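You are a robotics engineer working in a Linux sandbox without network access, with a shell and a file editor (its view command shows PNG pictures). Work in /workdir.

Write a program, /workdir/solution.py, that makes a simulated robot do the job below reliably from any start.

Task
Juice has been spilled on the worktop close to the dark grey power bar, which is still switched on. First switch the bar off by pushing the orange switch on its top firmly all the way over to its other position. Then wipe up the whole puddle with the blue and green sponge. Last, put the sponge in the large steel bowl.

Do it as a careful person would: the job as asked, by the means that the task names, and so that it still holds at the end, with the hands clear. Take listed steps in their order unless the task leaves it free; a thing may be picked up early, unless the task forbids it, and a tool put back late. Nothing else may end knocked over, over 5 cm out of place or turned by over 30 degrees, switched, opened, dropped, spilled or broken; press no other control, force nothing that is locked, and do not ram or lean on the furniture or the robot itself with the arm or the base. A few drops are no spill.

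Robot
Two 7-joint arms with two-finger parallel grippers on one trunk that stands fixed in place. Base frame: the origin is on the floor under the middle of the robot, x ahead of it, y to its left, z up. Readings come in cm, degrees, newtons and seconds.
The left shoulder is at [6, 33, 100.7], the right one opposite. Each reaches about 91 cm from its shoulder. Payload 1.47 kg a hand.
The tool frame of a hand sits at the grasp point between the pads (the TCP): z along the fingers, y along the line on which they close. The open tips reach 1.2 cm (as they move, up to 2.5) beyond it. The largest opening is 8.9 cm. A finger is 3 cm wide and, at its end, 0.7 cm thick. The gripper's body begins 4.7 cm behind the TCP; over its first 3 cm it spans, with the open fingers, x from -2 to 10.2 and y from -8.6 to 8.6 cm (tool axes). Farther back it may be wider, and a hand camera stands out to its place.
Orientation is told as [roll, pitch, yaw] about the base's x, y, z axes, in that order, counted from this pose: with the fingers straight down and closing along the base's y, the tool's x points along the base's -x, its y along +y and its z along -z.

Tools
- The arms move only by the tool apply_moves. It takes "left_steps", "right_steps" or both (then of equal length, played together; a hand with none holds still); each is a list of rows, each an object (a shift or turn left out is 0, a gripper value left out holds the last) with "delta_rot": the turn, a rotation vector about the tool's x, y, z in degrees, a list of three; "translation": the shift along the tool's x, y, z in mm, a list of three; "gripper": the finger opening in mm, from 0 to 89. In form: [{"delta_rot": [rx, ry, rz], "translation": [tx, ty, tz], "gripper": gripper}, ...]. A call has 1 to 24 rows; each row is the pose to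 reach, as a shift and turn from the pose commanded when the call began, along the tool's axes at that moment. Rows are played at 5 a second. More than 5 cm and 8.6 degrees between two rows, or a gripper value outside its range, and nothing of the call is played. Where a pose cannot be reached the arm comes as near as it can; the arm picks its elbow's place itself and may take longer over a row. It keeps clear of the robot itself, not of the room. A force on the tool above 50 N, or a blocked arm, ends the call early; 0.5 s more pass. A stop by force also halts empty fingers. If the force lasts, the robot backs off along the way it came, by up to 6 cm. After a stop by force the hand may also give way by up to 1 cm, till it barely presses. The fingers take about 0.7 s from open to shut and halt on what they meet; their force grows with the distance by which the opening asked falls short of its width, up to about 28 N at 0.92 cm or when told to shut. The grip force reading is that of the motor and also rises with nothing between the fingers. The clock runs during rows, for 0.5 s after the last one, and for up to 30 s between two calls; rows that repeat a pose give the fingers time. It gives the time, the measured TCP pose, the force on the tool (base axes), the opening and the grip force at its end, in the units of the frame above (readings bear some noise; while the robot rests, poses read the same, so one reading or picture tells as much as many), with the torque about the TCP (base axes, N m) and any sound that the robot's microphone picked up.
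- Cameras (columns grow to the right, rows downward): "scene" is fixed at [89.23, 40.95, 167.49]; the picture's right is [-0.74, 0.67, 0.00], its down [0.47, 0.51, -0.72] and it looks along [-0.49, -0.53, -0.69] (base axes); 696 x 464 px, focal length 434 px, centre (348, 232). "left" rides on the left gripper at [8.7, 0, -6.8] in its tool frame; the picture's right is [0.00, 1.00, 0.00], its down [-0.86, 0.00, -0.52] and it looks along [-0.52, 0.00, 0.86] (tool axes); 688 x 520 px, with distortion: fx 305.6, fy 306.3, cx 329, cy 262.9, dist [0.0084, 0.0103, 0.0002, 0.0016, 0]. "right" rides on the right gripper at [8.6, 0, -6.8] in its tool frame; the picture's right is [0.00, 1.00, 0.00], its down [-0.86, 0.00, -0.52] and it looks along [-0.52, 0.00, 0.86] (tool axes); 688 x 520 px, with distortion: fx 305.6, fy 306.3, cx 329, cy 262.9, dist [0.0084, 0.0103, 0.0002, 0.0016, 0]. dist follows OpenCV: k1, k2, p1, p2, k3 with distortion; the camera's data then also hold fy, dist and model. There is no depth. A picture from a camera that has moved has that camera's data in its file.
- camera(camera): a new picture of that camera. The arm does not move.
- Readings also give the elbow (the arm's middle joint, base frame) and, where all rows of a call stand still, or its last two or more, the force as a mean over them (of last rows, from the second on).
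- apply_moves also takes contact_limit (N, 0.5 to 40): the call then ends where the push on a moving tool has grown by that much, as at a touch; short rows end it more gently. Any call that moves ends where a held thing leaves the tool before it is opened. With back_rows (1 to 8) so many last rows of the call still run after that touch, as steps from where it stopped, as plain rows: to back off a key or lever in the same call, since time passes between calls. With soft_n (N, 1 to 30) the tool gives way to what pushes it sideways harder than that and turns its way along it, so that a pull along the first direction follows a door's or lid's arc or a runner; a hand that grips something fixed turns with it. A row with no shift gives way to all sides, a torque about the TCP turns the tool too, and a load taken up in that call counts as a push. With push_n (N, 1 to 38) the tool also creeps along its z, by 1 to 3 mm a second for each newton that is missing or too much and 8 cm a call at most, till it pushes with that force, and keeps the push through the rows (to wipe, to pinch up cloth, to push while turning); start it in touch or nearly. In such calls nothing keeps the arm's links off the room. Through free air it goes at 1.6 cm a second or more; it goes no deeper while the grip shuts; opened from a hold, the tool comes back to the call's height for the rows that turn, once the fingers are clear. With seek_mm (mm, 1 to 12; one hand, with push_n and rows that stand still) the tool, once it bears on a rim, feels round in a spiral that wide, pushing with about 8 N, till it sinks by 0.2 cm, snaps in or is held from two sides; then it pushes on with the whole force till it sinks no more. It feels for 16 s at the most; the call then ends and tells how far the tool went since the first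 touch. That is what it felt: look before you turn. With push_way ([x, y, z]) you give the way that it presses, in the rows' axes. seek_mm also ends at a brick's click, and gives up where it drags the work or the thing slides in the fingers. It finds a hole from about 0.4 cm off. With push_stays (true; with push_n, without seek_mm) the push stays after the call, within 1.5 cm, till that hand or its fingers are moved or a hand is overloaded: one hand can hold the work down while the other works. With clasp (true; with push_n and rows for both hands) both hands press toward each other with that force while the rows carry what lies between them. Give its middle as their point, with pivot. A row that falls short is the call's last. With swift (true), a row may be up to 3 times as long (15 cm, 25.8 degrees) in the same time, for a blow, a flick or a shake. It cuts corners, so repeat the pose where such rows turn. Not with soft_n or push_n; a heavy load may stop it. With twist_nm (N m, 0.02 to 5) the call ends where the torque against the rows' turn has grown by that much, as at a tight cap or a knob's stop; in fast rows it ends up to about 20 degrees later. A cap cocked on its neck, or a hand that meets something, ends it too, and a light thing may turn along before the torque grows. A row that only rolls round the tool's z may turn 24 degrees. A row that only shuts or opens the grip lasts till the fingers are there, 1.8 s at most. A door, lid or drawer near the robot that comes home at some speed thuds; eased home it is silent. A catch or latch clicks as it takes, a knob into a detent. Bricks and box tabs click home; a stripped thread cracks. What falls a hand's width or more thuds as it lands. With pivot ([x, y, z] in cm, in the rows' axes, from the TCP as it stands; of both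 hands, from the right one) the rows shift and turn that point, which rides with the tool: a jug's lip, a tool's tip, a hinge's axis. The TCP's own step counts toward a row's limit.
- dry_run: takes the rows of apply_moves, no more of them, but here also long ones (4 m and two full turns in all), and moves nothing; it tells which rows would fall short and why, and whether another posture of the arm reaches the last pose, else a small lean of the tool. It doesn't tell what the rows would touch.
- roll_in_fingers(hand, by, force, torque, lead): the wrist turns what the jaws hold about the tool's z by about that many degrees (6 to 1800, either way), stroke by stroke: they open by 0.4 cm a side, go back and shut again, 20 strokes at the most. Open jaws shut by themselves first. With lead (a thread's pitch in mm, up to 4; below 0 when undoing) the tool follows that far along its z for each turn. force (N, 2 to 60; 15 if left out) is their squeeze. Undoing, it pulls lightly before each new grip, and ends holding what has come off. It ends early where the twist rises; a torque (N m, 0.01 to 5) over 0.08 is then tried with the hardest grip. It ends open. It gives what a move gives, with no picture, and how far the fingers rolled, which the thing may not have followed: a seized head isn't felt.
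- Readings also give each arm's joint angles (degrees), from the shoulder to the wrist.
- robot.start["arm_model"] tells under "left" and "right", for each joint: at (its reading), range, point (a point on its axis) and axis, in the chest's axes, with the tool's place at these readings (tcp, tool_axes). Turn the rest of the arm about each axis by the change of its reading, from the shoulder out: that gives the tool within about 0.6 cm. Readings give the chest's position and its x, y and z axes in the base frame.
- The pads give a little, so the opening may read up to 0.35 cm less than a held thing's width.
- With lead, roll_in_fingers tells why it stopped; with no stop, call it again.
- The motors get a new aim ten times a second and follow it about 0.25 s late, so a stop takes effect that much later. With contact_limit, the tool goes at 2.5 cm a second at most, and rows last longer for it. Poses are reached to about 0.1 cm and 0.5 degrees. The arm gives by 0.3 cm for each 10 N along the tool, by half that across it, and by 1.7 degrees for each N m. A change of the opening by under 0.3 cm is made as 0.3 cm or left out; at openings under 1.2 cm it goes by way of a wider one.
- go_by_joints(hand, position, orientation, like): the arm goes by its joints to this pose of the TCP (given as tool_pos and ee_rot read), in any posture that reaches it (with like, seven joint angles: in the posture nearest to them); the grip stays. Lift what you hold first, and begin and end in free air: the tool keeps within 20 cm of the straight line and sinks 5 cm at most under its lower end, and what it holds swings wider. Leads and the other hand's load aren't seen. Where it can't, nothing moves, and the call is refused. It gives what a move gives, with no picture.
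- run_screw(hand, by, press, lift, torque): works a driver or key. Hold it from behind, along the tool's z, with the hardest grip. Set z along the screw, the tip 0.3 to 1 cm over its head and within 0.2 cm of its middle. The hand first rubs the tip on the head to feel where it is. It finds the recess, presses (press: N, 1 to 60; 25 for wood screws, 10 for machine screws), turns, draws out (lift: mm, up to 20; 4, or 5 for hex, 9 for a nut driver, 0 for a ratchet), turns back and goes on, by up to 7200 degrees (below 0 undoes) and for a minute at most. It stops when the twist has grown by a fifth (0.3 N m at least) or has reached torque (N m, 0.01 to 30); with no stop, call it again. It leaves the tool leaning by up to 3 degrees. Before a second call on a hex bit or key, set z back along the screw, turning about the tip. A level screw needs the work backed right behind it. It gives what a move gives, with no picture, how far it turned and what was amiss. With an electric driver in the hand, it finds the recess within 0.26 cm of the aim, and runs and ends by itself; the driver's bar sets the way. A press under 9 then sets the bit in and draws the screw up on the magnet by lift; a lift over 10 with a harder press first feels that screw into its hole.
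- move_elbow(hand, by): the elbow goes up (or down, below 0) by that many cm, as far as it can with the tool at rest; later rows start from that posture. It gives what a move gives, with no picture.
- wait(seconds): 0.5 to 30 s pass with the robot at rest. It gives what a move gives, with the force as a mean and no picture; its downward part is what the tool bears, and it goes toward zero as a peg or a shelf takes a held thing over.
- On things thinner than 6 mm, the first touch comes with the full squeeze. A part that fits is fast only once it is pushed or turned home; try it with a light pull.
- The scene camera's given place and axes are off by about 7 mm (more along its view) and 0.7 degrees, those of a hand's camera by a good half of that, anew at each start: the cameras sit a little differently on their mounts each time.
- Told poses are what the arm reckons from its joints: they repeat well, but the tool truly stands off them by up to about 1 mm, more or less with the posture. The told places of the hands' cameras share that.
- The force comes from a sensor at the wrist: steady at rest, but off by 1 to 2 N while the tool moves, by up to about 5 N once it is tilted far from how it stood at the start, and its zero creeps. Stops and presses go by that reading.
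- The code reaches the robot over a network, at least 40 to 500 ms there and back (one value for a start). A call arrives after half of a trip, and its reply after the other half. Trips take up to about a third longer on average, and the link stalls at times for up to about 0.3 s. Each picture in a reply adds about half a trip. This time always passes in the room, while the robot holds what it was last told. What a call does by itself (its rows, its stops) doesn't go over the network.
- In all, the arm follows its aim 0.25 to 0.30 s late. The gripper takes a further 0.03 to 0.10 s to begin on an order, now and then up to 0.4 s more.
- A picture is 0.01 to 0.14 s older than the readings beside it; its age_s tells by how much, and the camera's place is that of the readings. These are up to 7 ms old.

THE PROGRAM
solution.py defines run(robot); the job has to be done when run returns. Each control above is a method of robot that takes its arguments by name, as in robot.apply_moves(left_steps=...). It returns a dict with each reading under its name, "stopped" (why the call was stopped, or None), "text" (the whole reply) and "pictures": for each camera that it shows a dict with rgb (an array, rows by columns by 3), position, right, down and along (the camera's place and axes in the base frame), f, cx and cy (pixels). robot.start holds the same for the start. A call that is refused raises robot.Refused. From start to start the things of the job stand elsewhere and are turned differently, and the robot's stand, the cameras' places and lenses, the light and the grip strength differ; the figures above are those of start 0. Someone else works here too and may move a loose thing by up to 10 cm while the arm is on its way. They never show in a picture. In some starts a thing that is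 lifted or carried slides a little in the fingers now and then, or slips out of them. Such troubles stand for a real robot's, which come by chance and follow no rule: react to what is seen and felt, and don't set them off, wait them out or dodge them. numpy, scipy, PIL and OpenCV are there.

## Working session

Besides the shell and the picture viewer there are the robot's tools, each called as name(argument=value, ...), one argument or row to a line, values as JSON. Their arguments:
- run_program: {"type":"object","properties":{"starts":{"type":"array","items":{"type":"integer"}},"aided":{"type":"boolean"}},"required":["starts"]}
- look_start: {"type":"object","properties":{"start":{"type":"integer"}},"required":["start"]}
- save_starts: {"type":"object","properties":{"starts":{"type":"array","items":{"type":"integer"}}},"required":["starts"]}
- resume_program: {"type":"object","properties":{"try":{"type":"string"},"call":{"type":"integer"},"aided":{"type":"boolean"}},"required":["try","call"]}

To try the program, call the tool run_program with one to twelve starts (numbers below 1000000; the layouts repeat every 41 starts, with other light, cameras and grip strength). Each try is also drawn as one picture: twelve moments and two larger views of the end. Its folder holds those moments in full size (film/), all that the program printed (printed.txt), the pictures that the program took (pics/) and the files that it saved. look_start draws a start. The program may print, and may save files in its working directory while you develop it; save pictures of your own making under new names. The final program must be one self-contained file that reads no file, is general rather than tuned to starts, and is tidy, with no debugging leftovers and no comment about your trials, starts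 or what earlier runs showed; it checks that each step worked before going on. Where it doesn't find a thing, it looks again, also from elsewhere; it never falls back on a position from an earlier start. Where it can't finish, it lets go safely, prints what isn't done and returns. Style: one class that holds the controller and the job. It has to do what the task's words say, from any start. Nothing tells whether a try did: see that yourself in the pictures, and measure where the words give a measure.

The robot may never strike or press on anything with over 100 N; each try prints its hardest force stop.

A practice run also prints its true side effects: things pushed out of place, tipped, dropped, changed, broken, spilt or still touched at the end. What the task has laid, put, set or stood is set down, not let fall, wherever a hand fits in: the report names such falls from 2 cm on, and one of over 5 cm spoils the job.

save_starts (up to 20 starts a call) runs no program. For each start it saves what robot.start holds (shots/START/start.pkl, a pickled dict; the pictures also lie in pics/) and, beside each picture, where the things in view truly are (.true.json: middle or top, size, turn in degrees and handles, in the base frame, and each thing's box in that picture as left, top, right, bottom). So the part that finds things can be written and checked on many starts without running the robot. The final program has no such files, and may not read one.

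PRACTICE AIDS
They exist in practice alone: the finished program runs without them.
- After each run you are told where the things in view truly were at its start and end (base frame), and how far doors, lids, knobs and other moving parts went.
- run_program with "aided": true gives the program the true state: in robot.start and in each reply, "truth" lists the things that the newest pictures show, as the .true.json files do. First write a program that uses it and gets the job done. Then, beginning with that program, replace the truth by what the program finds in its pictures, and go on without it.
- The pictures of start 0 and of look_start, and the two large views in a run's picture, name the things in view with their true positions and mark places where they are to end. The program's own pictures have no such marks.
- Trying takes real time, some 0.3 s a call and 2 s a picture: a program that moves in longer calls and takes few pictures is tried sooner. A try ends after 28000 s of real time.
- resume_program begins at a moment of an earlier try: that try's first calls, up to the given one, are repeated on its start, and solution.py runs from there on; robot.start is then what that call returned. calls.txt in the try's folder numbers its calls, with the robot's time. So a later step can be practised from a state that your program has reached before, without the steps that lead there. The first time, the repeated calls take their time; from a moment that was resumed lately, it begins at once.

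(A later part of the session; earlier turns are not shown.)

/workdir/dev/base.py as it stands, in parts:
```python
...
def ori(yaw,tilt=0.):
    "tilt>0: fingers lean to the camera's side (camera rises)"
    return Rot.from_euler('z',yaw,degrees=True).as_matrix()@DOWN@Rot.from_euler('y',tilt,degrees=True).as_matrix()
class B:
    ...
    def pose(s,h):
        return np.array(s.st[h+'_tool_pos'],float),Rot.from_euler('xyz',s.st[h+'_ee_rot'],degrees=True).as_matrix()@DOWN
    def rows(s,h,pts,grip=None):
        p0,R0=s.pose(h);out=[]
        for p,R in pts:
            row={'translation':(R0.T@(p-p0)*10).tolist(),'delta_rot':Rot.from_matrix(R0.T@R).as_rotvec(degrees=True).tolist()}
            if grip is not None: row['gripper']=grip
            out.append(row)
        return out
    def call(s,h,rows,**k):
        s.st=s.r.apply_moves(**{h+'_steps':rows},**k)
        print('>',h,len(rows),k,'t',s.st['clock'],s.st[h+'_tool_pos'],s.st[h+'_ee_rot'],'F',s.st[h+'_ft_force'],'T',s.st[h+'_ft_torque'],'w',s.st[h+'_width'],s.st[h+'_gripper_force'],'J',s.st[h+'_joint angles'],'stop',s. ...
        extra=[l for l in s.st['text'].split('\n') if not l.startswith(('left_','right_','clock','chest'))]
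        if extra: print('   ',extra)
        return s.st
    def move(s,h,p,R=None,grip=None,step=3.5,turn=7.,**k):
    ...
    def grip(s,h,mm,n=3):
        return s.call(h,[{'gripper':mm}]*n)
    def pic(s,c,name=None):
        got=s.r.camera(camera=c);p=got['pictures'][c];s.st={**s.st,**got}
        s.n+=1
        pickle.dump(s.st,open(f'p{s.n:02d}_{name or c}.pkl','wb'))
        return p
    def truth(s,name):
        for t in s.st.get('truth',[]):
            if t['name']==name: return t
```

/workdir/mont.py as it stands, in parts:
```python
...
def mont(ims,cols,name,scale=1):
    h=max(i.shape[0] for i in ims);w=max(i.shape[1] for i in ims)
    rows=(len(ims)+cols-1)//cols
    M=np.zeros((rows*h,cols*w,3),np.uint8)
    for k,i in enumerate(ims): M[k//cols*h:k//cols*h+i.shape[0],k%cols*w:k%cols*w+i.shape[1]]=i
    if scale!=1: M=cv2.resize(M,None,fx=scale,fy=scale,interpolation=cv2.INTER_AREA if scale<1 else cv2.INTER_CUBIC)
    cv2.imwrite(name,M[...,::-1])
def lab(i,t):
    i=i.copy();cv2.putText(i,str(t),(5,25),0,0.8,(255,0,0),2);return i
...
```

run_program(
  starts=[3],
  aided=true,
)

```text
start 3: the program ran to its end; ended at 43 s after 34 calls; force stops 0; side effects: sponge was laid on the spill, not wiped over it; picture: runs/004_start3/film.png
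truly, at the start (base frame, cm): power bar switch middle [60.3, 10.3, 93.9], slid to 1.0 (shut 0.0, open 1.0); sponge middle [53.7, 0.1, 91.6]; steel mixing bowl middle [47.6, -30.4, 96.2], turned 16.0 degrees; cards drawer middle [48.5, 27.7, 97.5], slid to 0.0 (shut 0.0, open 10.0)
truly, at the end (base frame, cm): power bar switch middle [60.3, 10.3, 93.9], slid to 1.0 (shut 0.0, open 1.0); sponge middle [53.7, 0.1, 91.6]; steel mixing bowl middle [47.6, -30.4, 96.2], turned 16.0 degrees; cards drawer middle [48.5, 27.7, 97.5], slid to 0.0 (shut 0.0, open 10.0); headers drawer middle [48.5, 27.7, 92.0], slid to 0.0 (shut 0.0, open 10.0); system master stick middle [57.6, 18.7, 90.4], turned 102.0 degrees; boards drawer middle [48.5, 36.0, 97.5], slid to 0.0 (shut 0.0, open 10.0); parts chest middle [48.0, 36.0, 95.6], turned 90.0 degrees; black wide plug middle [64.3, 4.0, 91.2], turned 90.0 degrees; heat sinks drawer middle [48.5, 36.0, 92.0], slid to 0.0 (shut 0.0, open 10.0); white wide plug middle [64.3, -2.0, 91.2], turned 90.0 degrees; cells drawer middle [48.5, 44.3, 97.5], slid to 0.0 (shut 0.0, open 10.0); sticks drawer middle [48.5, 44.3, 92.0], slid to 0.0 (shut 0.0, open 10.0); card writer middle [73.5, 20.0, 91.0], turned 90.0 degrees; black charging lead middle [78.9, 5.7, 90.3]; cell charger middle [75.0, 29.5, 91.1], turned 90.0 degrees
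truly, parts that move: power bar switch slides from 0 (shut) to 10 (open) mm: 10 at the start, 10 to 10 on the way, 10 at the end; cards drawer slides from 0 (shut) to 100 (open) mm: 0 at the start, 0 to 0 on the way, 0 at the end; headers drawer slides from 0 (shut) to 100 (open) mm: 0 at the start, 0 to 0 on the way, 0 at the end; boards drawer slides from 0 (shut) to 100 (open) mm: 0 at the start, 0 to 0 on the way, 0 at the end; heat sinks drawer slides from 0 (shut) to 100 (open) mm: 0 at the start, 0 to 0 on the way, 0 at the end; write button slides from 0 (shut) to 1 (open) mm: -0 at the start, -0 to -0 on the way, -0 at the end; power bank button slides from 0 (shut) to 1 (open) mm: -0 at the start, -0 to -0 on the way, -0 at the end; back charger bay spring slides from 0 (shut) to 2 (open) mm: -0 at the start, -0 to -0 on the way, -0 at the end
 [-0.02, 0.01, 0.0]
right_width: 8.88
right_gripper_force: 0.0
right_joint angles: [43.3, -27.4, -21.7, 91.7, -10.7, 113.7, -160.5]
right_elbow: [0.71, -40.7, 129.02]
left joints allow a turn about the tool's z of: [30.0, -330.0]
chest position: [0.01, -0.03, 100.7]
chest axes: [[1.0, 0.0001, 0.0], [-0.0001, 1.0, 0.0001], [0.0, -0.0001, 1.0]]
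{'stopped': None, 'text': 'left hand would fall short: row 1 (row 1: the arm is stretched; short by 24.6 cm and 0.0 degrees; no clear posture reaches the last pose from here)', 'left hand would fall short': 'row 1 (row 1: the arm is stretched; short by 24.6 cm and 0.0 degrees; no clear posture reaches the last pose from here)', 'truth': [{'name': 'power bar switch', 'centre': [60.3, 10.3, 93.9], 'handles': [[60.3, 10.3, 94.0]], 'moves': 'slides', 'axis': [0.0, 1.0, 0.0], 'now': 1.0, 'shut_open': [0.0, 1.0]}, {'name': 'sponge', 'centre': [53.7, 0.1, 91.6], 'corners': [[50.4, 4.3, 90.3], [51.0, -4.6, 91.7], [57.0, -4.1, 90.3], [56.3, 4.8, 90.3]], 'top_z': 93.2}, {'name': 'steel mixing bowl', 'centre': [47.6, -30.4, 96.2], 'size': [26.0, 25.6, 12.5], 'yaw': 16.0, 'tilt': 0, 'foot_top_z': [90.0, 102.5]}, {'name': 'cards drawer', 'centre': [48.5, 27.7, 97.5], 'handles': [[55.5, 27.7, 97.2]], 'moves': 'slides', 'axis': [1.0, 0.0, 0.0], 'now': 0.0, 'shut_open': [0.0, 10.0]}, {'name': 'headers drawer', 'centre': [48.5, 27.7, 92.0], 'handles': [[55.5, 27.7, 91.8]], 'moves': 'slides', 'axis': [1.0, 0.0, 0.0], 'now': 0.0, 'shut_open': [0.0, 10.0]}, {'name': 'system master stick', 'centre': [57.6, 18.7, 90.4], 'size': [1.5, 0.7, 4.9], 'yaw': 102.0, 'tilt': 90, 'foot_top_z': [90.0, 90.7]}, {'name': 'parts chest', 'centre': [48.0, 36.0, 95.6], 'size': [25.2, 13.0, 11.2], 'yaw': 90.0, 'tilt': 0, 'foot_top_z': [90.0, 101.2]}, {'name': 'black wide plug', 'centre': [64.3, 4.0, 91.2], 'size': [1.5, 0.7, 4.0], 'yaw': 90.0, 'tilt': 90, 'foot_top_z': [90.8, 91.6]}, {'name': 'white wide plug', 'centre': [64.3, -2.0, 91.2], 'size': [1.5, 0.7, 4.0], 'yaw': 90.0, 'tilt': 90, 'foot_top_z': [90.8, 91.6]}, {'name': 'card writer', 'centre': [73.5, 20.0, 91.0], 'size': [7.6, 9.2, 2.0], 'yaw': 90.0, 'tilt':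 0, 'foot_top_z': [90.0, 92.0]}, {'name': 'black charging lead', 'centre': [78.9, 5.7, 90.3], 'corners': [[66.3, 4.0, 91.2], [90.7, 2.6, 90.3], [90.7, 2.6, 90.3], [66.3, 4.0, 91.2]], 'top_z': 91.2}, {'name': 'cell charger', 'centre': [75.0, 29.5, 91.1], 'size': [6.8, 8.0, 2.3], 'yaw': 90.0, 'tilt': 0, 'foot_top_z': [90.0, 92.3]}], 'pictures': {}}
```

```bash
cd /workdir; ls runs/004_start3 runs/004_start3/*/ | head -80; grep '^>' runs/004_start3/printed.txt | cut -c1-230; python3 - <<'E'
from mont import *
import glob
fs=sorted(glob.glob('runs/004_start3/p*.pkl'));print(fs)
ims=[lab(list(pickle.load(open(f,'rb'))['pictures'].values())[0]['rgb'],f.split('/')[-1]) for f in fs]
mont(ims,3,'view/a.png')
E
```

```text
runs/004_start3:
calls.txt
film
film.png
p01_left.pkl
p02_left.pkl
p03_left.pkl
p04_left.pkl
p05_left.pkl
p06_left.pkl
p07_left.pkl
p08_left.pkl
p09_scene.pkl
p10_left.pkl
p11_left.pkl
p12_left.pkl
pics
printed.txt
solution.py

runs/004_start3/film/:
00_0s.png
01_6s.png
02_6s.png
03_13s.png
04_21s.png
05_25s.png
06_25s.png
07_31s.png
08_38s.png
09_43s.png
10_43s.png
11_43s.png

runs/004_start3/pics/:
000_left.json
000_left.png
000_right.json
000_right.png
000_scene.json
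000_scene.png
003_left.json
003_left.png
006_left.json
006_left.png
008_left.json
008_left.png
010_left.json
010_left.png
013_left.json
013_left.png
015_left.json
015_left.png
017_left.json
017_left.png
022_left.json
022_left.png
023_scene.json
023_scene.png
026_left.json
026_left.png
031_left.json
031_left.png
037_left.json
037_left.png
> right 5 {} t 1.7 [34.99, -30.02, 125.0] [0.1, 0.1, 0.1] F [0.6, 0.3, -0.4] T [-0.05, 0.1, -0.01] w 8.88 0.0 J [43.4, -27.4, -21.8, 91.6, -10.6, 113.8, -160.5] stop None []
> left 11 {} t 4.6 [60.28, 10.33, 109.84] [0.0, 0.2, 0.0] F [0.0, -0.1, -1.0] T [0.0, -0.01, 0.0] w 8.88 0.0 J [29.6, 26.3, -10.9, 60.5, 4.9, 93.7, -159.9] stop None []
> left 3 {} t 6.2 [63.31, 10.38, 99.94] [0.0, 0.1, 0.0] F [0.1, 0.1, -0.5] T [-0.02, 0.02, 0.0] w 8.88 0.1 J [30.1, 29.9, -12.4, 71.7, 6.3, 79.2, -161.9] stop None []
> left 3 {} t 7.5 [60.32, 2.27, 103.92] [0.1, 0.0, 0.0] F [-0.1, 0.3, -0.5] T [-0.05, -0.01, -0.01] w 8.88 0.0 J [35.2, 33.0, -9.5, 60.1, 5.1, 87.4, -152.9] stop None []
> left 13 {} t 10.9 [58.28, 10.22, 107.9] [-0.5, 0.1, 90.0] F [-0.3, 0.1, -0.1] T [-0.04, -0.05, -0.01] w 8.88 0.0 J [42.5, 20.7, -25.2, 73.8, 8.7, 86.9, -71.7] stop None []
> left 3 {} t 12.6 [60.26, 7.34, 100.85] [0.4, 0.0, 89.9] F [0.0, 0.7, -0.1] T [-0.11, -0.01, 0.0] w 8.88 0.1 J [41.7, 27.3, -22.9, 75.6, 10.6, 79.5, -70.9] stop None []
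> left 12 {} t 15.8 [56.24, 6.24, 107.87] [0.2, 20.2, 170.3] F [0.2, 0.3, -0.2] T [-0.05, 0.02, -0.02] w 8.88 0.0 J [61.7, 3.0, -32.1, 102.1, -6.0, 56.4, 22.6] stop None []
> left 3 {} t 17.2 [53.31, 8.4, 100.97] [-0.4, 20.0, 169.9] F [0.0, 0.7, 0.0] T [-0.1, 0.01, -0.03] w 8.88 0.1 J [61.0, -2.6, -30.9, 118.7, -11.8, 45.3, 26.9] stop None []
> left 12 {} t 20.6 [56.33, 10.31, 107.85] [0.0, 0.0, 89.9] F [-0.1, -0.1, -0.1] T [0.0, -0.01, 0.0] w 8.88 0.0 J [50.8, 17.8, -33.4, 79.0, 9.7, 86.1, -72.0] stop None []
> left 13 {} t 23.8 [60.33, 10.23, 103.9] [0.0, 0.3, -0.1] F [-0.5, -0.2, 0.2] T [0.01, -0.06, 0.01] w 0.0 16.9 J [37.6, 24.5, -20.5, 74.1, 8.6, 83.1, -162.3] stop None []
> left 3 {} t 25.1 [60.31, 10.24, 103.89] [0.0, 0.3, 0.1] F [-0.2, 0.0, -0.1] T [-0.01, -0.03, 0.0] w 0.0 17.0 J [37.7, 24.5, -20.6, 74.2, 8.6, 83.1, -162.2] stop None []
> left 3 {} t 26.8 [60.25, 4.27, 98.89] [-0.3, -0.1, -0.2] F [0.1, 0.1, -0.1] T [-0.02, 0.03, 0.01] w 0.0 17.3 J [40.4, 29.4, -17.7, 74.9, 9.0, 76.8, -157.4] stop None []
> left 20 {'contact_limit': 3} t 30.0 [60.31, 4.3, 95.83] [-0.3, -0.1, -0.2] F [-0.2, 0.4, 0.9] T [-0.04, 0.0, 0.01] w 0.0 17.1 J [42.2, 30.2, -19.7, 79.1, 10.4, 72.2, -158.4] stop stopped in row 13 (left hand): the force on the t
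> left 1 {} t 31.1 [60.29, 4.32, 98.87] [0.1, 0.0, 0.3] F [0.0, 0.1, 0.0] T [-0.02, 0.01, 0.01] w 0.0 17.4 J [41.6, 29.9, -19.5, 74.4, 9.7, 77.4, -157.3] stop None []
> left 2 {} t 32.2 [60.24, 10.17, 98.9] [0.2, 0.0, -0.3] F [-0.1, 0.2, -0.2] T [-0.05, -0.01, 0.0] w 0.0 17.4 J [38.5, 24.0, -20.1, 83.1, 8.2, 74.4, -162.5] stop None []
> left 21 {'contact_limit': 3} t 34.6 [60.34, 10.3, 96.81] [0.3, 0.0, -0.2] F [-0.1, 0.1, 0.6] T [0.0, 0.02, 0.0] w 0.0 19.7 J [38.3, 24.5, -19.7, 85.8, 8.2, 71.3, -162.6] stop stopped in row 9 (left hand): the force on the tool c
> left 1 {} t 35.8 [60.28, 10.36, 99.95] [-0.2, -0.2, 0.3] F [0.2, 0.1, 0.1] T [-0.02, 0.03, 0.0] w 0.0 17.5 J [37.6, 23.4, -19.4, 82.2, 8.0, 75.4, -161.9] stop None []
> left 6 {} t 37.6 [39.26, 10.29, 99.83] [0.1, 0.1, -0.2] F [-0.1, 0.3, -0.4] T [-0.04, 0.0, -0.01] w 0.0 17.5 J [46.5, -14.1, -11.2, 126.2, -2.9, 67.8, -143.4] stop None []
> left 2 {} t 38.6 [39.35, 10.35, 93.95] [0.0, 0.1, 0.3] F [0.2, -0.1, 0.2] T [-0.01, 0.02, 0.01] w 0.0 16.7 J [46.1, -11.0, -11.5, 133.2, -2.5, 57.7, -143.5] stop None []
> left 14 {'contact_limit': 3} t 40.7 [39.29, 10.29, 92.4] [0.0, 0.0, -0.2] F [0.0, 0.5, 0.5] T [-0.02, 0.03, 0.0] w 0.0 17.1 J [46.1, -9.9, -11.4, 134.8, -2.4, 54.9, -144.0] stop stopped in row 7 (left hand): the force on the too
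> left 6 {} t 42.8 [39.32, 10.31, 109.98] [-0.1, -0.2, 0.2] F [0.0, -0.1, -0.4] T [-0.03, 0.02, 0.01] w 0.0 17.4 J [45.6, -14.7, -9.6, 110.3, -2.4, 84.0, -143.3] stop None []
['runs/004_start3/p01_left.pkl', 'runs/004_start3/p02_left.pkl', 'runs/004_start3/p03_left.pkl', 'runs/004_start3/p04_left.pkl', 'runs/004_start3/p05_left.pkl', 'runs/004_start3/p06_left.pkl', 'runs/004_start3/p07_left.pkl', 'runs/004_start3/p08_left.pkl', 'runs/004_start3/p09_scene.pkl', 'runs/004_start3/p10_left.pkl', 'runs/004_start3/p11_left.pkl', 'runs/004_start3/p12_left.pkl']
```

View /workdir/view/a.png

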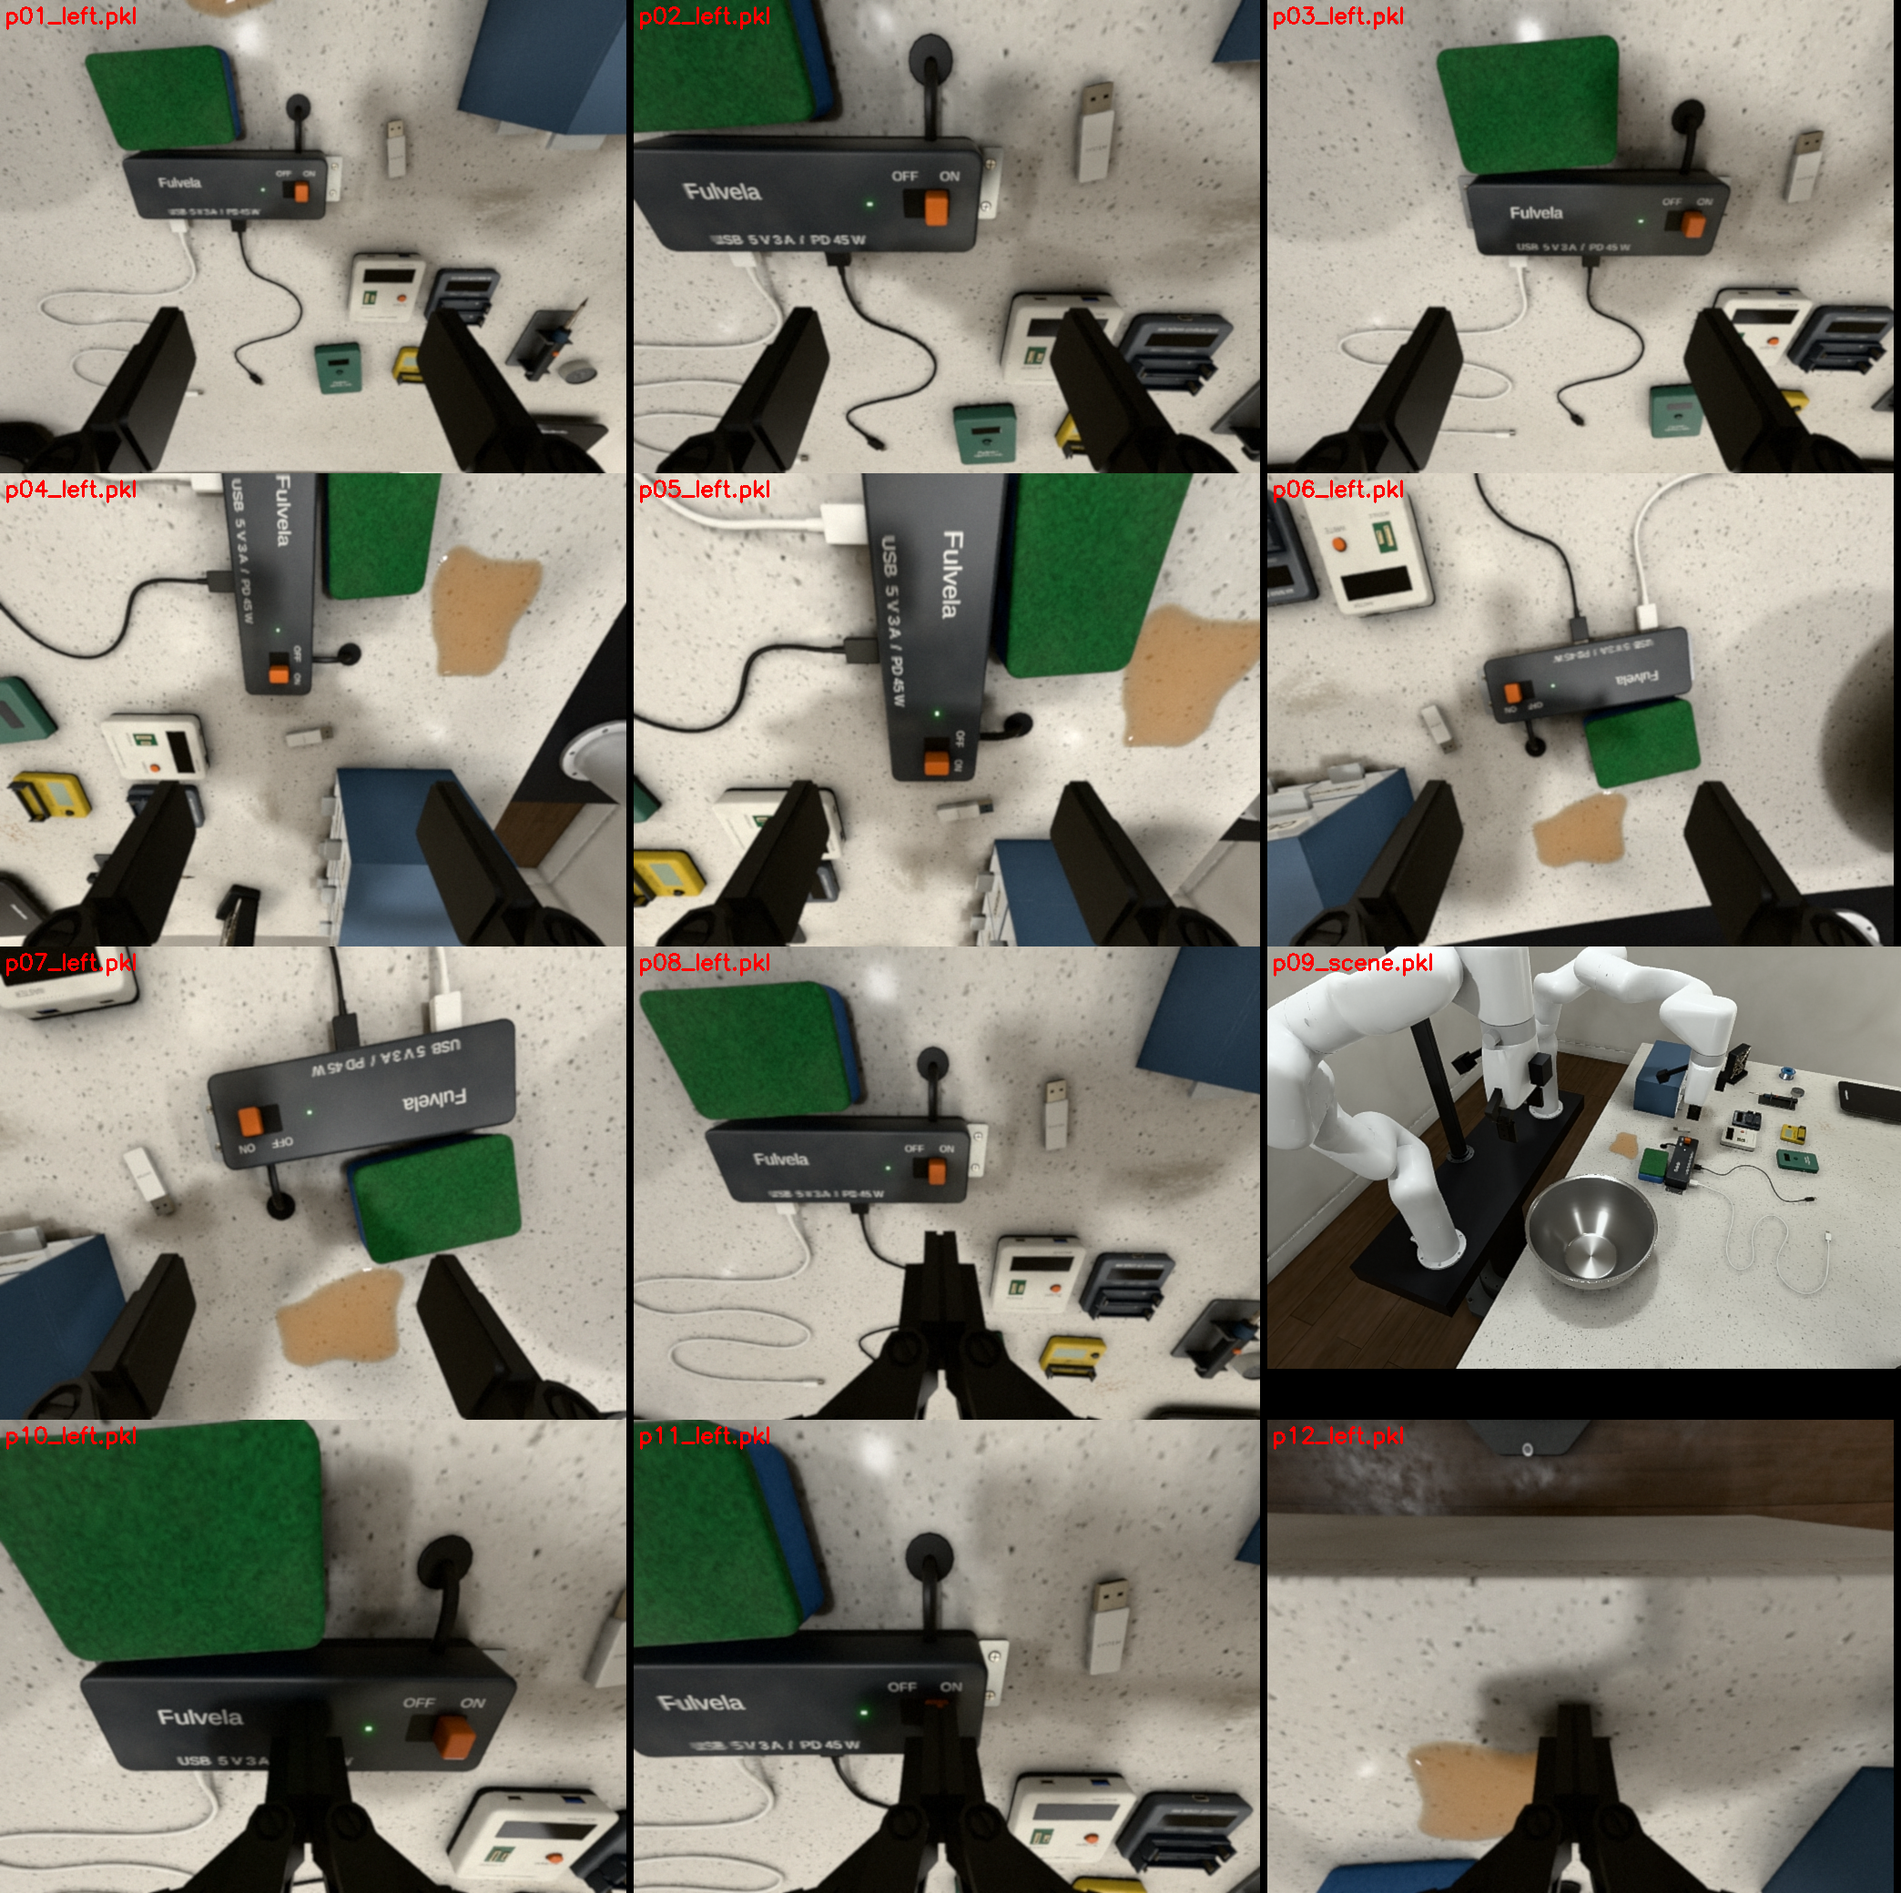

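```bash
cd /workdir; cat > dev/vis.py <<'E'
import numpy as np, cv2
def project(p,P):
    d=np.asarray(P,float)-p['position']
    z=d@p['along'];x=d@p['right']/z;y=d@p['down']/z
    k=p.get('dist')
    if k is not None:
        r=x*x+y*y;g=1+r*(k[0]+r*(k[1]+r*k[4]))
        x,y=x*g+2*k[2]*x*y+k[3]*(r+2*x*x),y*g+k[2]*(r+2*y*y)+2*k[3]*x*y
    return np.stack([p['cx']+p['f']*x,p['cy']+p.get('fy',p['f'])*y],-1)
def rays(p,uv):
    uv=np.asarray(uv,float).reshape(-1,1,2)
    K=np.array([[p['f'],0,p['cx']],[0,p.get('fy',p['f']),p['cy']],[0,0,1]])
    n=cv2.undistortPoints(uv,K,np.asarray(p.get('dist',np.zeros(5)),float)).reshape(-1,2)
    return n[:,:1]*p['right']+n[:,1:]*p['down']+p['along']
def onplane(p,uv,z):
    r=rays(p,uv);return p['position']+r*((z-p['position'][2])/r[:,2:])
def ortho(p,z,x0,x1,y0,y1,res=0.05,grid=True):
    X,Y=np.meshgrid(np.arange(x0,x1,res),np.arange(y0,y1,res),indexing='ij')
    uv=project(p,np.stack([X,Y,np.full_like(X,z)],-1)).astype(np.float32)
    o=cv2.remap(p['rgb'],uv[...,0],uv[...,1],cv2.INTER_CUBIC)
    if grid:
        for x in range(int(np.ceil(x0)),int(x1)+1):
            for y in range(int(np.ceil(y0)),int(y1)+1):
                c=(int(round((y-y0)/res)),int(round((x-x0)/res)))
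                cv2.circle(o,c,2 if x%5==0 and y%5==0 else 1,(255,0,0) if x%5==0 or y%5==0 else (0,200,255),-1)
                if x%5==0 and y%5==0: cv2.putText(o,f'{x},{y}',c,0,0.35,(255,0,255),1)
    return o
E
python3 - <<'E'
import sys;sys.path.insert(0,'dev')
from mont import *;from vis import *
P=lambda n:pickle.load(open(f'runs/004_start3/p{n:02d}_left.pkl','rb'))['pictures']['left']
mont([ortho(P(n),z,41,67,-8,22,0.05) for n,z in [(3,93.4),(7,93.4),(6,90),(5,94.4)]],2,'view/a.png')
E
```

```text
(no output)
```

View /workdir/view/a.png

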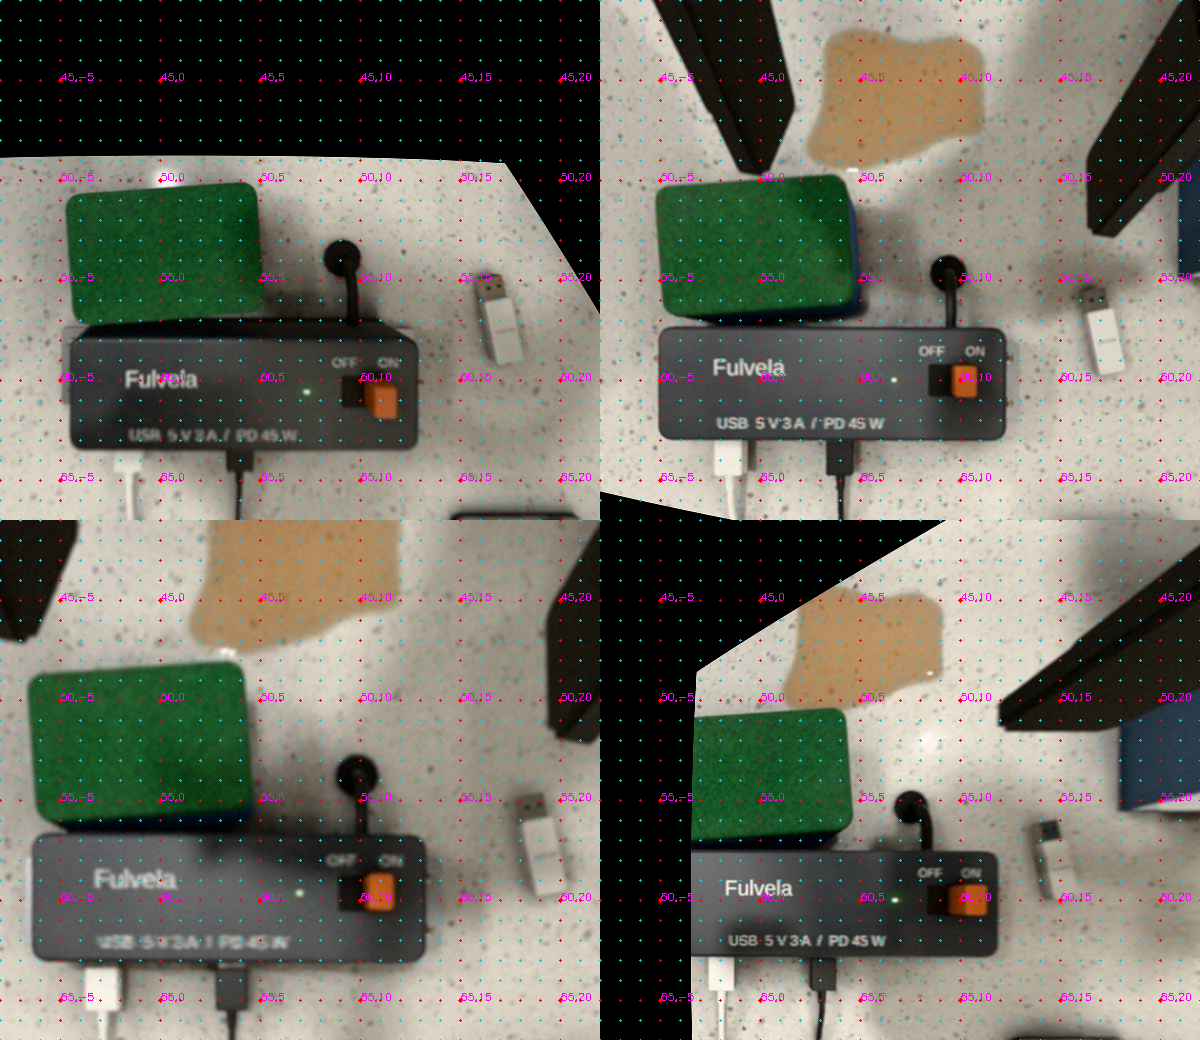

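```bash
cd /workdir; python3 - <<'E'
s=open('dev/base.py').read()
s=s.replace("if extra: print('   ',extra)","extra=[l for l in extra if 'joints allow' not in l]\n        if extra: print('   ',extra)")
s=s.replace("'stop',s.st['stopped'],list(s.st.get('pictures',{})))","'STOP' if s.st['stopped'] else '')")
s=s.replace("        s.st=s.r.apply_moves(**{h+'_steps':rows},**k)\n","        s.st={**s.st,**s.r.apply_moves(**{h+'_steps':rows},**k)}\n")
s+='''
    def yawto(s,h,p,yaw,tilt,via,**k):
        for y in via: s.move(h,s.pose(h)[0],ori(y,0))
        s.move(h,p,ori(yaw,tilt),**k)
    def path(s,h,ps,R,step=1.5,**k):
        pts=[];a=s.pose(h)[0]
        for p in ps:
            p=np.array(p,float);n=int(max(1,np.ceil(np.linalg.norm(p-a)/step)))
            pts+=[(a+(p-a)*i/n,R) for i in range(1,n+1)];a=p
        for i in range(0,len(pts),24): s.call(h,s.rows(h,pts[i:i+24]),**k)
'''
open('dev/base.py','w').write(s)
E
cat > dev/e2.py <<'E'
def run(robot):
    b=B(robot)
    sw=np.array(b.truth('power bar switch')['centre'])
    t=b.truth('sponge');sp=np.array(t['centre'])
    b.move('left',sw+[0,2,8],ori(0),grip=0)
    b.move('left',[sw[0],sw[1]+2,96.1],ori(0),step=1)
    for i in range(9):
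        b.move('left',[sw[0],sw[1]+1.4-0.2*i,96.1],ori(0))
        print(robot.wait(seconds=0.5)['left_ft_force'])
    b.move('left',[sw[0],sw[1]+1,96.1],ori(0))
    b.move('left',sw+[0,0,10],ori(0));b.pic('left')
    b.move('left',[45,38,118],ori(20),grip=89)
    # sponge yaw 94 -> camera on +y side => yaw 274 = -86
    b.move('right',[50,-11,118],ori(-86,0))
    b.move('right',[sp[0],sp[1],104],ori(-86,20));b.pic('right')
    b.move('right',[sp[0],sp[1]-0.6,92.9],ori(-86,20),step=1.5);b.pic('right')
    for w in [62,55,50,45]:
        b.grip('right',w,3)
    b.pic('right');b.pic('scene')
    b.move('right',[sp[0],sp[1],100],ori(-86,20),step=2);b.pic('right');print(b.truth('sponge'))
    pu=sw+[-16,-3.5,0]
    b.move('right',[pu[0],pu[1]-12,100],ori(-135,20));b.pic('right');b.pic('left')
    b.move('right',[pu[0],pu[1]-12,94],ori(-135,20))
    for i in range(6):
        b.move('right',[pu[0],pu[1]-12,93.2-0.2*i],ori(-135,20));print(robot.wait(seconds=0.5)['right_ft_force'])
    b.pic('scene');print(b.truth('sponge'))
    b.move('right',[pu[0],pu[1]-12,92.5],ori(-135,20))
    b.path('right',[[pu[0],pu[1]+2,92.5]],ori(-135,20),step=1);b.pic('right')
    b.path('right',[[pu[0],pu[1]+2,96],[pu[0],pu[1]-12,100]],ori(-135,20),step=3);b.pic('right');b.pic('left');b.pic('scene')
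    print(b.truth('sponge'))
E
cat dev/base.py dev/e2.py > solution.py
cat > dev/show.py <<'E'
import sys,glob;sys.path.insert(0,'/workdir')
from mont import *
d=sorted(glob.glob('/workdir/runs/*'))[-1] if sys.argv[1]=='-' else glob.glob(f'/workdir/runs/{sys.argv[1]}*')[0]
fs=sorted(glob.glob(d+'/p*.pkl'))
if len(sys.argv)>4: fs=[fs[int(i)-1] for i in sys.argv[4].split(',')]
ims=[lab(list(pickle.load(open(f,'rb'))['pictures'].values())[0]['rgb'],f.split('/')[-1][:-4]) for f in fs]
mont(ims,int(sys.argv[2]),'/workdir/view/a.png',float(sys.argv[3]))
E
```

```text
(no output)
```

run_program(
  starts=[0],
  aided=true,
)

```text
start 0: the program ran to its end; ended at 65 s after 61 calls; force stops 0; side effects: sponge is still touched; picture: runs/005_start0/film.png
truly, at the start (base frame, cm): power bar switch middle [65.3, 20.3, 93.9], slid to 1.0 (shut 0.0, open 1.0); sponge middle [61.2, -11.0, 91.6]; steel mixing bowl middle [49.1, -35.7, 96.2], turned 100.0 degrees; cards drawer middle [53.5, 37.7, 97.5], slid to 0.0 (shut 0.0, open 10.0); memory card middle [56.7, 36.1, 96.1], turned 85.0 degrees; headers drawer middle [53.5, 37.7, 92.0], slid to 0.0 (shut 0.0, open 10.0); system master stick middle [62.6, 28.8, 90.4], turned 102.0 degrees; parts chest middle [53.0, 46.0, 95.6], turned 90.0 degrees; black wide plug middle [69.3, 14.0, 91.2], turned 90.0 degrees
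truly, at the end (base frame, cm): power bar switch middle [65.3, 19.3, 93.9], slid to 0.0 (shut 0.0, open 1.0); sponge middle [49.4, 5.8, 96.1]; steel mixing bowl middle [49.1, -35.7, 96.2], turned 100.0 degrees; white wide plug middle [69.3, 8.0, 91.2], turned 90.0 degrees; cards drawer middle [53.5, 37.7, 97.5], slid to 0.0 (shut 0.0, open 10.0); black wide plug middle [69.3, 14.0, 91.2], turned 90.0 degrees; parts chest middle [53.0, 46.0, 95.6], turned 90.0 degrees; memory card middle [56.7, 36.1, 96.1], turned 85.0 degrees; headers drawer middle [53.5, 37.7, 92.0], slid to 0.0 (shut 0.0, open 10.0); system master stick middle [62.6, 28.8, 90.4], turned 102.0 degrees; black charging lead middle [83.9, 15.7, 90.3]; card writer middle [78.5, 30.0, 91.0], turned 90.0 degrees; white charging lead middle [87.6, -3.3, 90.2]; write button middle [79.1, 32.0, 91.9], slid to -0.0 (shut 0.0, open 0.1); cell charger middle [80.0, 39.5, 91.1], turned 90.0 degrees
truly, parts that move: power bar switch slides from 0 (shut) to 10 (open) mm: 10 at the start, -0 to 10 on the way, 0 at the end; cards drawer slides from 0 (shut) to 100 (open) mm: 0 at the start, 0 to 0 on the way, 0 at the end; headers drawer slides from 0 (shut) to 100 (open) mm: 0 at the start, 0 to 0 on the way, 0 at the end; write button slides from 0 (shut) to 1 (open) mm: -0 at the start, -0 to -0 on the way, -0 at the end; back charger bay spring slides from 0 (shut) to 2 (open) mm: -0 at the start, -0 to -0 on the way, -0 at the end
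, 96.3, 23.3, 59.5, -91.0] 
> right 4 {} t 42.5 [61.2, -10.94, 99.81] [-0.5, 19.9, -86.4] F [0.4, 0.0, -0.3] T [0.0, 0.05, 0.01] w 4.72 6.7 J [15.3, 20.3, -0.7, 88.0, 21.2, 69.6, -86.2] 
{'name': 'sponge', 'centre': [61.1, -10.2, 98.0], 'corners': [[57.7, -6.0, 96.8], [58.3, -14.7, 96.8], [64.5, -14.3, 96.7], [63.9, -5.6, 96.7]], 'top_z': 99.7}
> right 7 {} t 44.9 [49.24, 4.81, 100.02] [0.0, 20.2, -134.8] F [0.3, -0.2, -0.2] T [0.03, 0.05, 0.02] w 4.72 6.8 J [36.8, 5.1, 4.0, 112.3, 1.7, 42.5, -5.5] 
> right 2 {} t 46.3 [49.35, 4.82, 94.05] [-0.1, 20.0, -135.3] F [0.3, 0.2, 0.0] T [-0.01, 0.05, 0.0] w 4.72 7.3 J [36.7, 9.2, 4.2, 117.4, 1.4, 33.5, -5.0] 
> right 1 {} t 47.1 [49.36, 4.75, 93.3] [0.0, 20.1, -134.7] F [-0.1, 0.0, 2.5] T [-0.04, 0.03, -0.01] w 4.72 7.5 J [36.5, 9.6, 4.3, 118.1, 1.6, 32.3, -5.9] 
[0.2, 0.2, 2.7]
> right 1 {} t 49.0 [49.31, 4.81, 93.06] [0.0, 20.1, -134.8] F [0.2, -0.4, 4.5] T [-0.03, 0.01, -0.01] w 4.75 8.0 J [36.6, 9.8, 4.3, 118.3, 1.5, 31.8, -5.7] 
[0.3, -0.3, 4.4]
> right 1 {} t 51.0 [49.3, 4.83, 92.96] [0.1, 19.9, -135.4] F [0.4, -1.1, 6.1] T [-0.01, 0.05, 0.03] w 4.75 8.4 J [36.8, 10.0, 4.2, 118.2, 1.0, 32.0, -4.6] 
[0.3, -1.0, 6.0]
> right 1 {} t 52.9 [49.34, 4.81, 92.85] [0.1, 20.4, -135.0] F [-0.4, -0.9, 8.8] T [-0.04, 0.04, 0.0] w 4.8 8.8 J [36.6, 10.0, 4.3, 118.6, 1.3, 31.1, -5.3] 
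[-0.3, -1.1, 9.3]
> right 1 {} t 54.8 [49.37, 4.85, 92.75] [0.3, 20.2, -135.0] F [-0.3, -1.7, 13.9] T [0.01, 0.07, 0.03] w 4.84 9.7 J [36.8, 10.2, 4.2, 118.4, 0.8, 31.3, -4.8] 
[0.0, -1.4, 13.5]
> right 1 {} t 56.8 [49.4, 4.85, 92.73] [0.0, 20.1, -134.8] F [-1.5, -2.3, 19.5] T [-0.11, 0.04, -0.05] w 4.84 10.9 J [36.5, 10.3, 4.4, 118.3, 1.4, 31.4, -5.6] 
[-1.3, -2.2, 19.1]
{'name': 'sponge', 'centre': [49.8, 5.3, 91.5], 'corners': [[44.6, 4.3, 90.3], [48.8, 0.1, 90.3], [55.1, 6.3, 90.3], [50.8, 10.6, 91.7]], 'top_z': 93.2}
> right 1 {} t 58.9 [49.39, 4.85, 92.73] [0.0, 20.3, -134.8] F [-1.7, -2.4, 22.7] T [-0.1, 0.07, -0.04] w 4.84 10.7 J [36.5, 10.3, 4.4, 118.5, 1.5, 31.1, -5.7] 
> right 14 {} t 62.3 [49.48, 18.06, 92.7] [0.4, 19.4, -135.8] F [-4.2, -15.2, 26.3] T [-0.58, 0.09, -0.09] w 4.92 11.9 J [49.2, 28.0, 1.1, 92.4, -4.3, 40.5, 8.8] 
> right 7 {} t 64.7 [49.0, 5.27, 97.85] [-0.6, 19.6, -134.5] F [0.0, 0.0, -0.2] T [0.01, 0.02, 0.0] w 4.72 6.7 J [39.0, 6.8, 2.2, 113.5, 2.8, 40.3, -6.3] 
{'name': 'sponge', 'centre': [49.4, 5.8, 96.1], 'corners': [[44.2, 4.9, 95.0], [48.6, 0.6, 94.9], [54.7, 6.9, 97.2], [50.2, 11.1, 94.7]], 'top_z': 97.8}
```

```bash
cd /workdir; head -42 runs/005_start0/printed.txt | cut -c1-170; python3 dev/show.py - 4 0.7
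```

```text
> left 11 {} t 2.8 [65.41, 22.33, 101.84] [0.0, 0.2, -0.3] F [0.1, -0.2, 0.3] T [0.02, 0.02, 0.0] w 0.0 23.3 J [19.1, 27.0, -12.6, 72.9, 5.7, 80.9, -173.3] 
> left 6 {} t 4.6 [65.22, 22.36, 96.17] [0.1, 0.1, 0.2] F [0.1, 0.0, 0.0] T [-0.02, 0.02, -0.01] w 0.0 22.4 J [19.3, 26.8, -11.8, 82.5, 5.5, 71.4, -172.9] 
> left 1 {} t 5.5 [65.32, 21.61, 96.07] [-0.3, -0.3, 0.3] F [-0.1, 0.0, 0.0] T [-0.02, -0.01, -0.01] w 0.0 22.5 J [19.6, 26.9, -11.5, 82.5, 5.7, 70.8, -172.3] 
[0.0, 0.1, 0.0]
> left 1 {} t 7.4 [65.32, 21.47, 96.07] [0.1, 0.1, -0.3] F [0.2, -0.1, -0.1] T [0.01, 0.03, -0.01] w 0.0 23.0 J [19.7, 27.3, -11.4, 81.8, 5.4, 71.5, -172.5] 
[0.1, 0.0, -0.2]
> left 1 {} t 9.3 [65.33, 21.39, 96.18] [0.1, 0.1, 0.3] F [-0.2, 1.2, -0.2] T [0.0, 0.02, -0.01] w 0.0 22.5 J [19.8, 27.4, -11.5, 81.6, 5.4, 71.7, -171.9] 
[0.1, 1.9, 0.1]
> left 1 {} t 11.3 [65.21, 21.05, 96.11] [-0.2, -0.3, -0.3] F [-0.4, 1.5, 1.3] T [-0.01, 0.03, -0.01] w 0.0 22.3 J [19.9, 26.9, -11.2, 82.4, 5.5, 70.9, -172.2] 
[-0.2, 0.6, 0.9]
> left 1 {} t 13.2 [65.33, 20.96, 96.08] [0.2, 0.1, 0.2] F [-0.6, 1.9, 0.3] T [0.05, -0.01, -0.02] w 0.0 22.1 J [20.1, 27.6, -11.3, 81.3, 5.3, 71.8, -171.4] 
[0.0, 1.9, 0.4]
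> left 1 {} t 15.2 [65.31, 20.7, 96.12] [0.2, 0.1, 0.2] F [-0.6, 2.0, 0.4] T [0.03, 0.0, -0.03] w 0.0 22.5 J [20.2, 27.7, -11.2, 81.2, 5.3, 71.8, -171.2] 
[-0.9, 1.3, 0.6]
> left 1 {} t 17.1 [65.31, 20.54, 96.11] [-0.1, -0.3, -0.3] F [1.2, 2.2, 1.7] T [-0.01, -0.03, -0.01] w 0.0 22.9 J [20.2, 27.3, -11.0, 81.9, 5.4, 71.0, -171.6] 
[1.2, 2.1, 2.0]
> left 1 {} t 19.1 [65.29, 20.42, 96.1] [0.3, 0.1, 0.4] F [-1.7, 4.6, 2.9] T [0.02, 0.01, -0.04] w 0.0 22.3 J [20.4, 27.7, -11.1, 81.1, 5.1, 71.8, -170.7] 
[-1.4, 4.2, 2.7]
> left 1 {} t 21.1 [65.3, 20.43, 96.1] [-0.1, 0.2, 0.2] F [-2.2, 7.8, 1.8] T [0.12, 0.02, -0.02] w 0.0 22.7 J [22.2, 28.0, -13.7, 81.0, 6.8, 72.0, -171.9] 
[-2.1, 7.5, 1.7]
> left 1 {} t 23.1 [65.23, 20.56, 96.05] [-0.4, -0.1, -0.5] F [-0.1, -1.3, 1.9] T [-0.02, -0.01, 0.0] w 0.0 22.9 J [21.9, 27.4, -13.4, 82.0, 6.9, 71.2, -172.8] 
> left 3 {} t 24.3 [65.38, 20.5, 103.86] [0.2, 0.0, 0.1] F [-0.1, -0.1, -0.2] T [0.0, 0.0, 0.0] w 0.0 22.1 J [20.5, 28.1, -12.7, 67.9, 5.8, 84.6, -171.2] 
> left 9 {} t 27.2 [44.99, 38.1, 117.96] [-0.1, 0.0, 20.1] F [0.0, 0.1, 0.0] T [-0.01, 0.0, 0.0] w 8.88 0.0 J [15.0, -13.3, -18.4, 94.9, -4.1, 97.7, -163.4] 
> right 13 {} t 30.5 [50.06, -11.07, 118.03] [-0.3, 0.1, -86.3] F [0.0, 0.2, 0.0] T [-0.03, 0.0, 0.0] w 8.88 0.0 J [26.9, 8.4, -0.6, 71.1, 0.3, 100.7, -67.4] 
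> right 6 {} t 32.5 [61.16, -10.95, 103.95] [0.2, 20.0, -85.5] F [0.6, -0.1, -0.2] T [0.02, 0.08, 0.03] w 8.88 0.1 J [16.1, 19.5, -2.1, 82.7, 21.1, 75.1, -85.3] 
> right 8 {} t 34.9 [61.24, -11.62, 92.95] [0.2, 20.0, -86.0] F [0.5, 0.3, 0.0] T [-0.03, 0.06, 0.02] w 8.88 0.0 J [15.4, 22.4, -0.9, 96.3, 23.3, 59.6, -91.1] 
> right 3 {} t 36.7 [61.27, -11.62, 92.97] [0.2, 19.9, -86.0] F [0.3, 0.1, 0.6] T [-0.02, 0.03, 0.01] w 6.24 1.8 J [15.4, 22.4, -0.9, 96.2, 23.3, 59.6, -91.1] 
> right 3 {} t 38.1 [61.25, -11.63, 93.05] [0.2, 19.9, -86.0] F [0.3, -0.2, 1.9] T [0.01, 0.02, 0.0] w 5.64 4.7 J [15.4, 22.3, -1.0, 96.2, 23.3, 59.6, -91.0] 
> right 3 {} t 39.3 [61.21, -11.62, 93.08] [0.3, 20.0, -86.0] F [0.6, -0.5, 2.7] T [0.01, 0.04, 0.01] w 5.16 6.6 J [15.4, 22.2, -0.9, 96.3, 23.3, 59.5, -91.0] 
> right 3 {} t 40.7 [61.27, -11.65, 93.14] [0.4, 20.0, -85.9] F [0.2, -0.3, 3.4] T [0.0, 0.03, 0.01] w 4.75 8.2 J [15.4, 22.2, -0.9, 96.3, 23.3, 59.5, -91.0] 
> right 4 {} t 42.5 [61.2, -10.94, 99.81] [-0.5, 19.9, -86.4] F [0.4, 0.0, -0.3] T [0.0, 0.05, 0.01] w 4.72 6.7 J [15.3, 20.3, -0.7, 88.0, 21.2, 69.6, -86.2] 
{'name': 'sponge', 'centre': [61.1, -10.2, 98.0], 'corners': [[57.7, -6.0, 96.8], [58.3, -14.7, 96.8], [64.5, -14.3, 96.7], [63.9, -5.6, 96.7]], 'top_z': 99.7}
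> right 7 {} t 44.9 [49.24, 4.81, 100.02] [0.0, 20.2, -134.8] F [0.3, -0.2, -0.2] T [0.03, 0.05, 0.02] w 4.72 6.8 J [36.8, 5.1, 4.0, 112.3, 1.7, 42.5, -5.5] 
> right 2 {} t 46.3 [49.35, 4.82, 94.05] [-0.1, 20.0, -135.3] F [0.3, 0.2, 0.0] T [-0.01, 0.05, 0.0] w 4.72 7.3 J [36.7, 9.2, 4.2, 117.4, 1.4, 33.5, -5.0] 
> right 1 {} t 47.1 [49.36, 4.75, 93.3] [0.0, 20.1, -134.7] F [-0.1, 0.0, 2.5] T [-0.04, 0.03, -0.01] w 4.72 7.5 J [36.5, 9.6, 4.3, 118.1, 1.6, 32.3, -5.9] 
[0.2, 0.2, 2.7]
> right 1 {} t 49.0 [49.31, 4.81, 93.06] [0.0, 20.1, -134.8] F [0.2, -0.4, 4.5] T [-0.03, 0.01, -0.01] w 4.75 8.0 J [36.6, 9.8, 4.3, 118.3, 1.5, 31.8, -5.7] 
[0.3, -0.3, 4.4]
> right 1 {} t 51.0 [49.3, 4.83, 92.96] [0.1, 19.9, -135.4] F [0.4, -1.1, 6.1] T [-0.01, 0.05, 0.03] w 4.75 8.4 J [36.8, 10.0, 4.2, 118.2, 1.0, 32.0, -4.6] 
[0.3, -1.0, 6.0]
> right 1 {} t 52.9 [49.34, 4.81, 92.85] [0.1, 20.4, -135.0] F [-0.4, -0.9, 8.8] T [-0.04, 0.04, 0.0] w 4.8 8.8 J [36.6, 10.0, 4.3, 118.6, 1.3, 31.1, -5.3] 
[-0.3, -1.1, 9.3]
```

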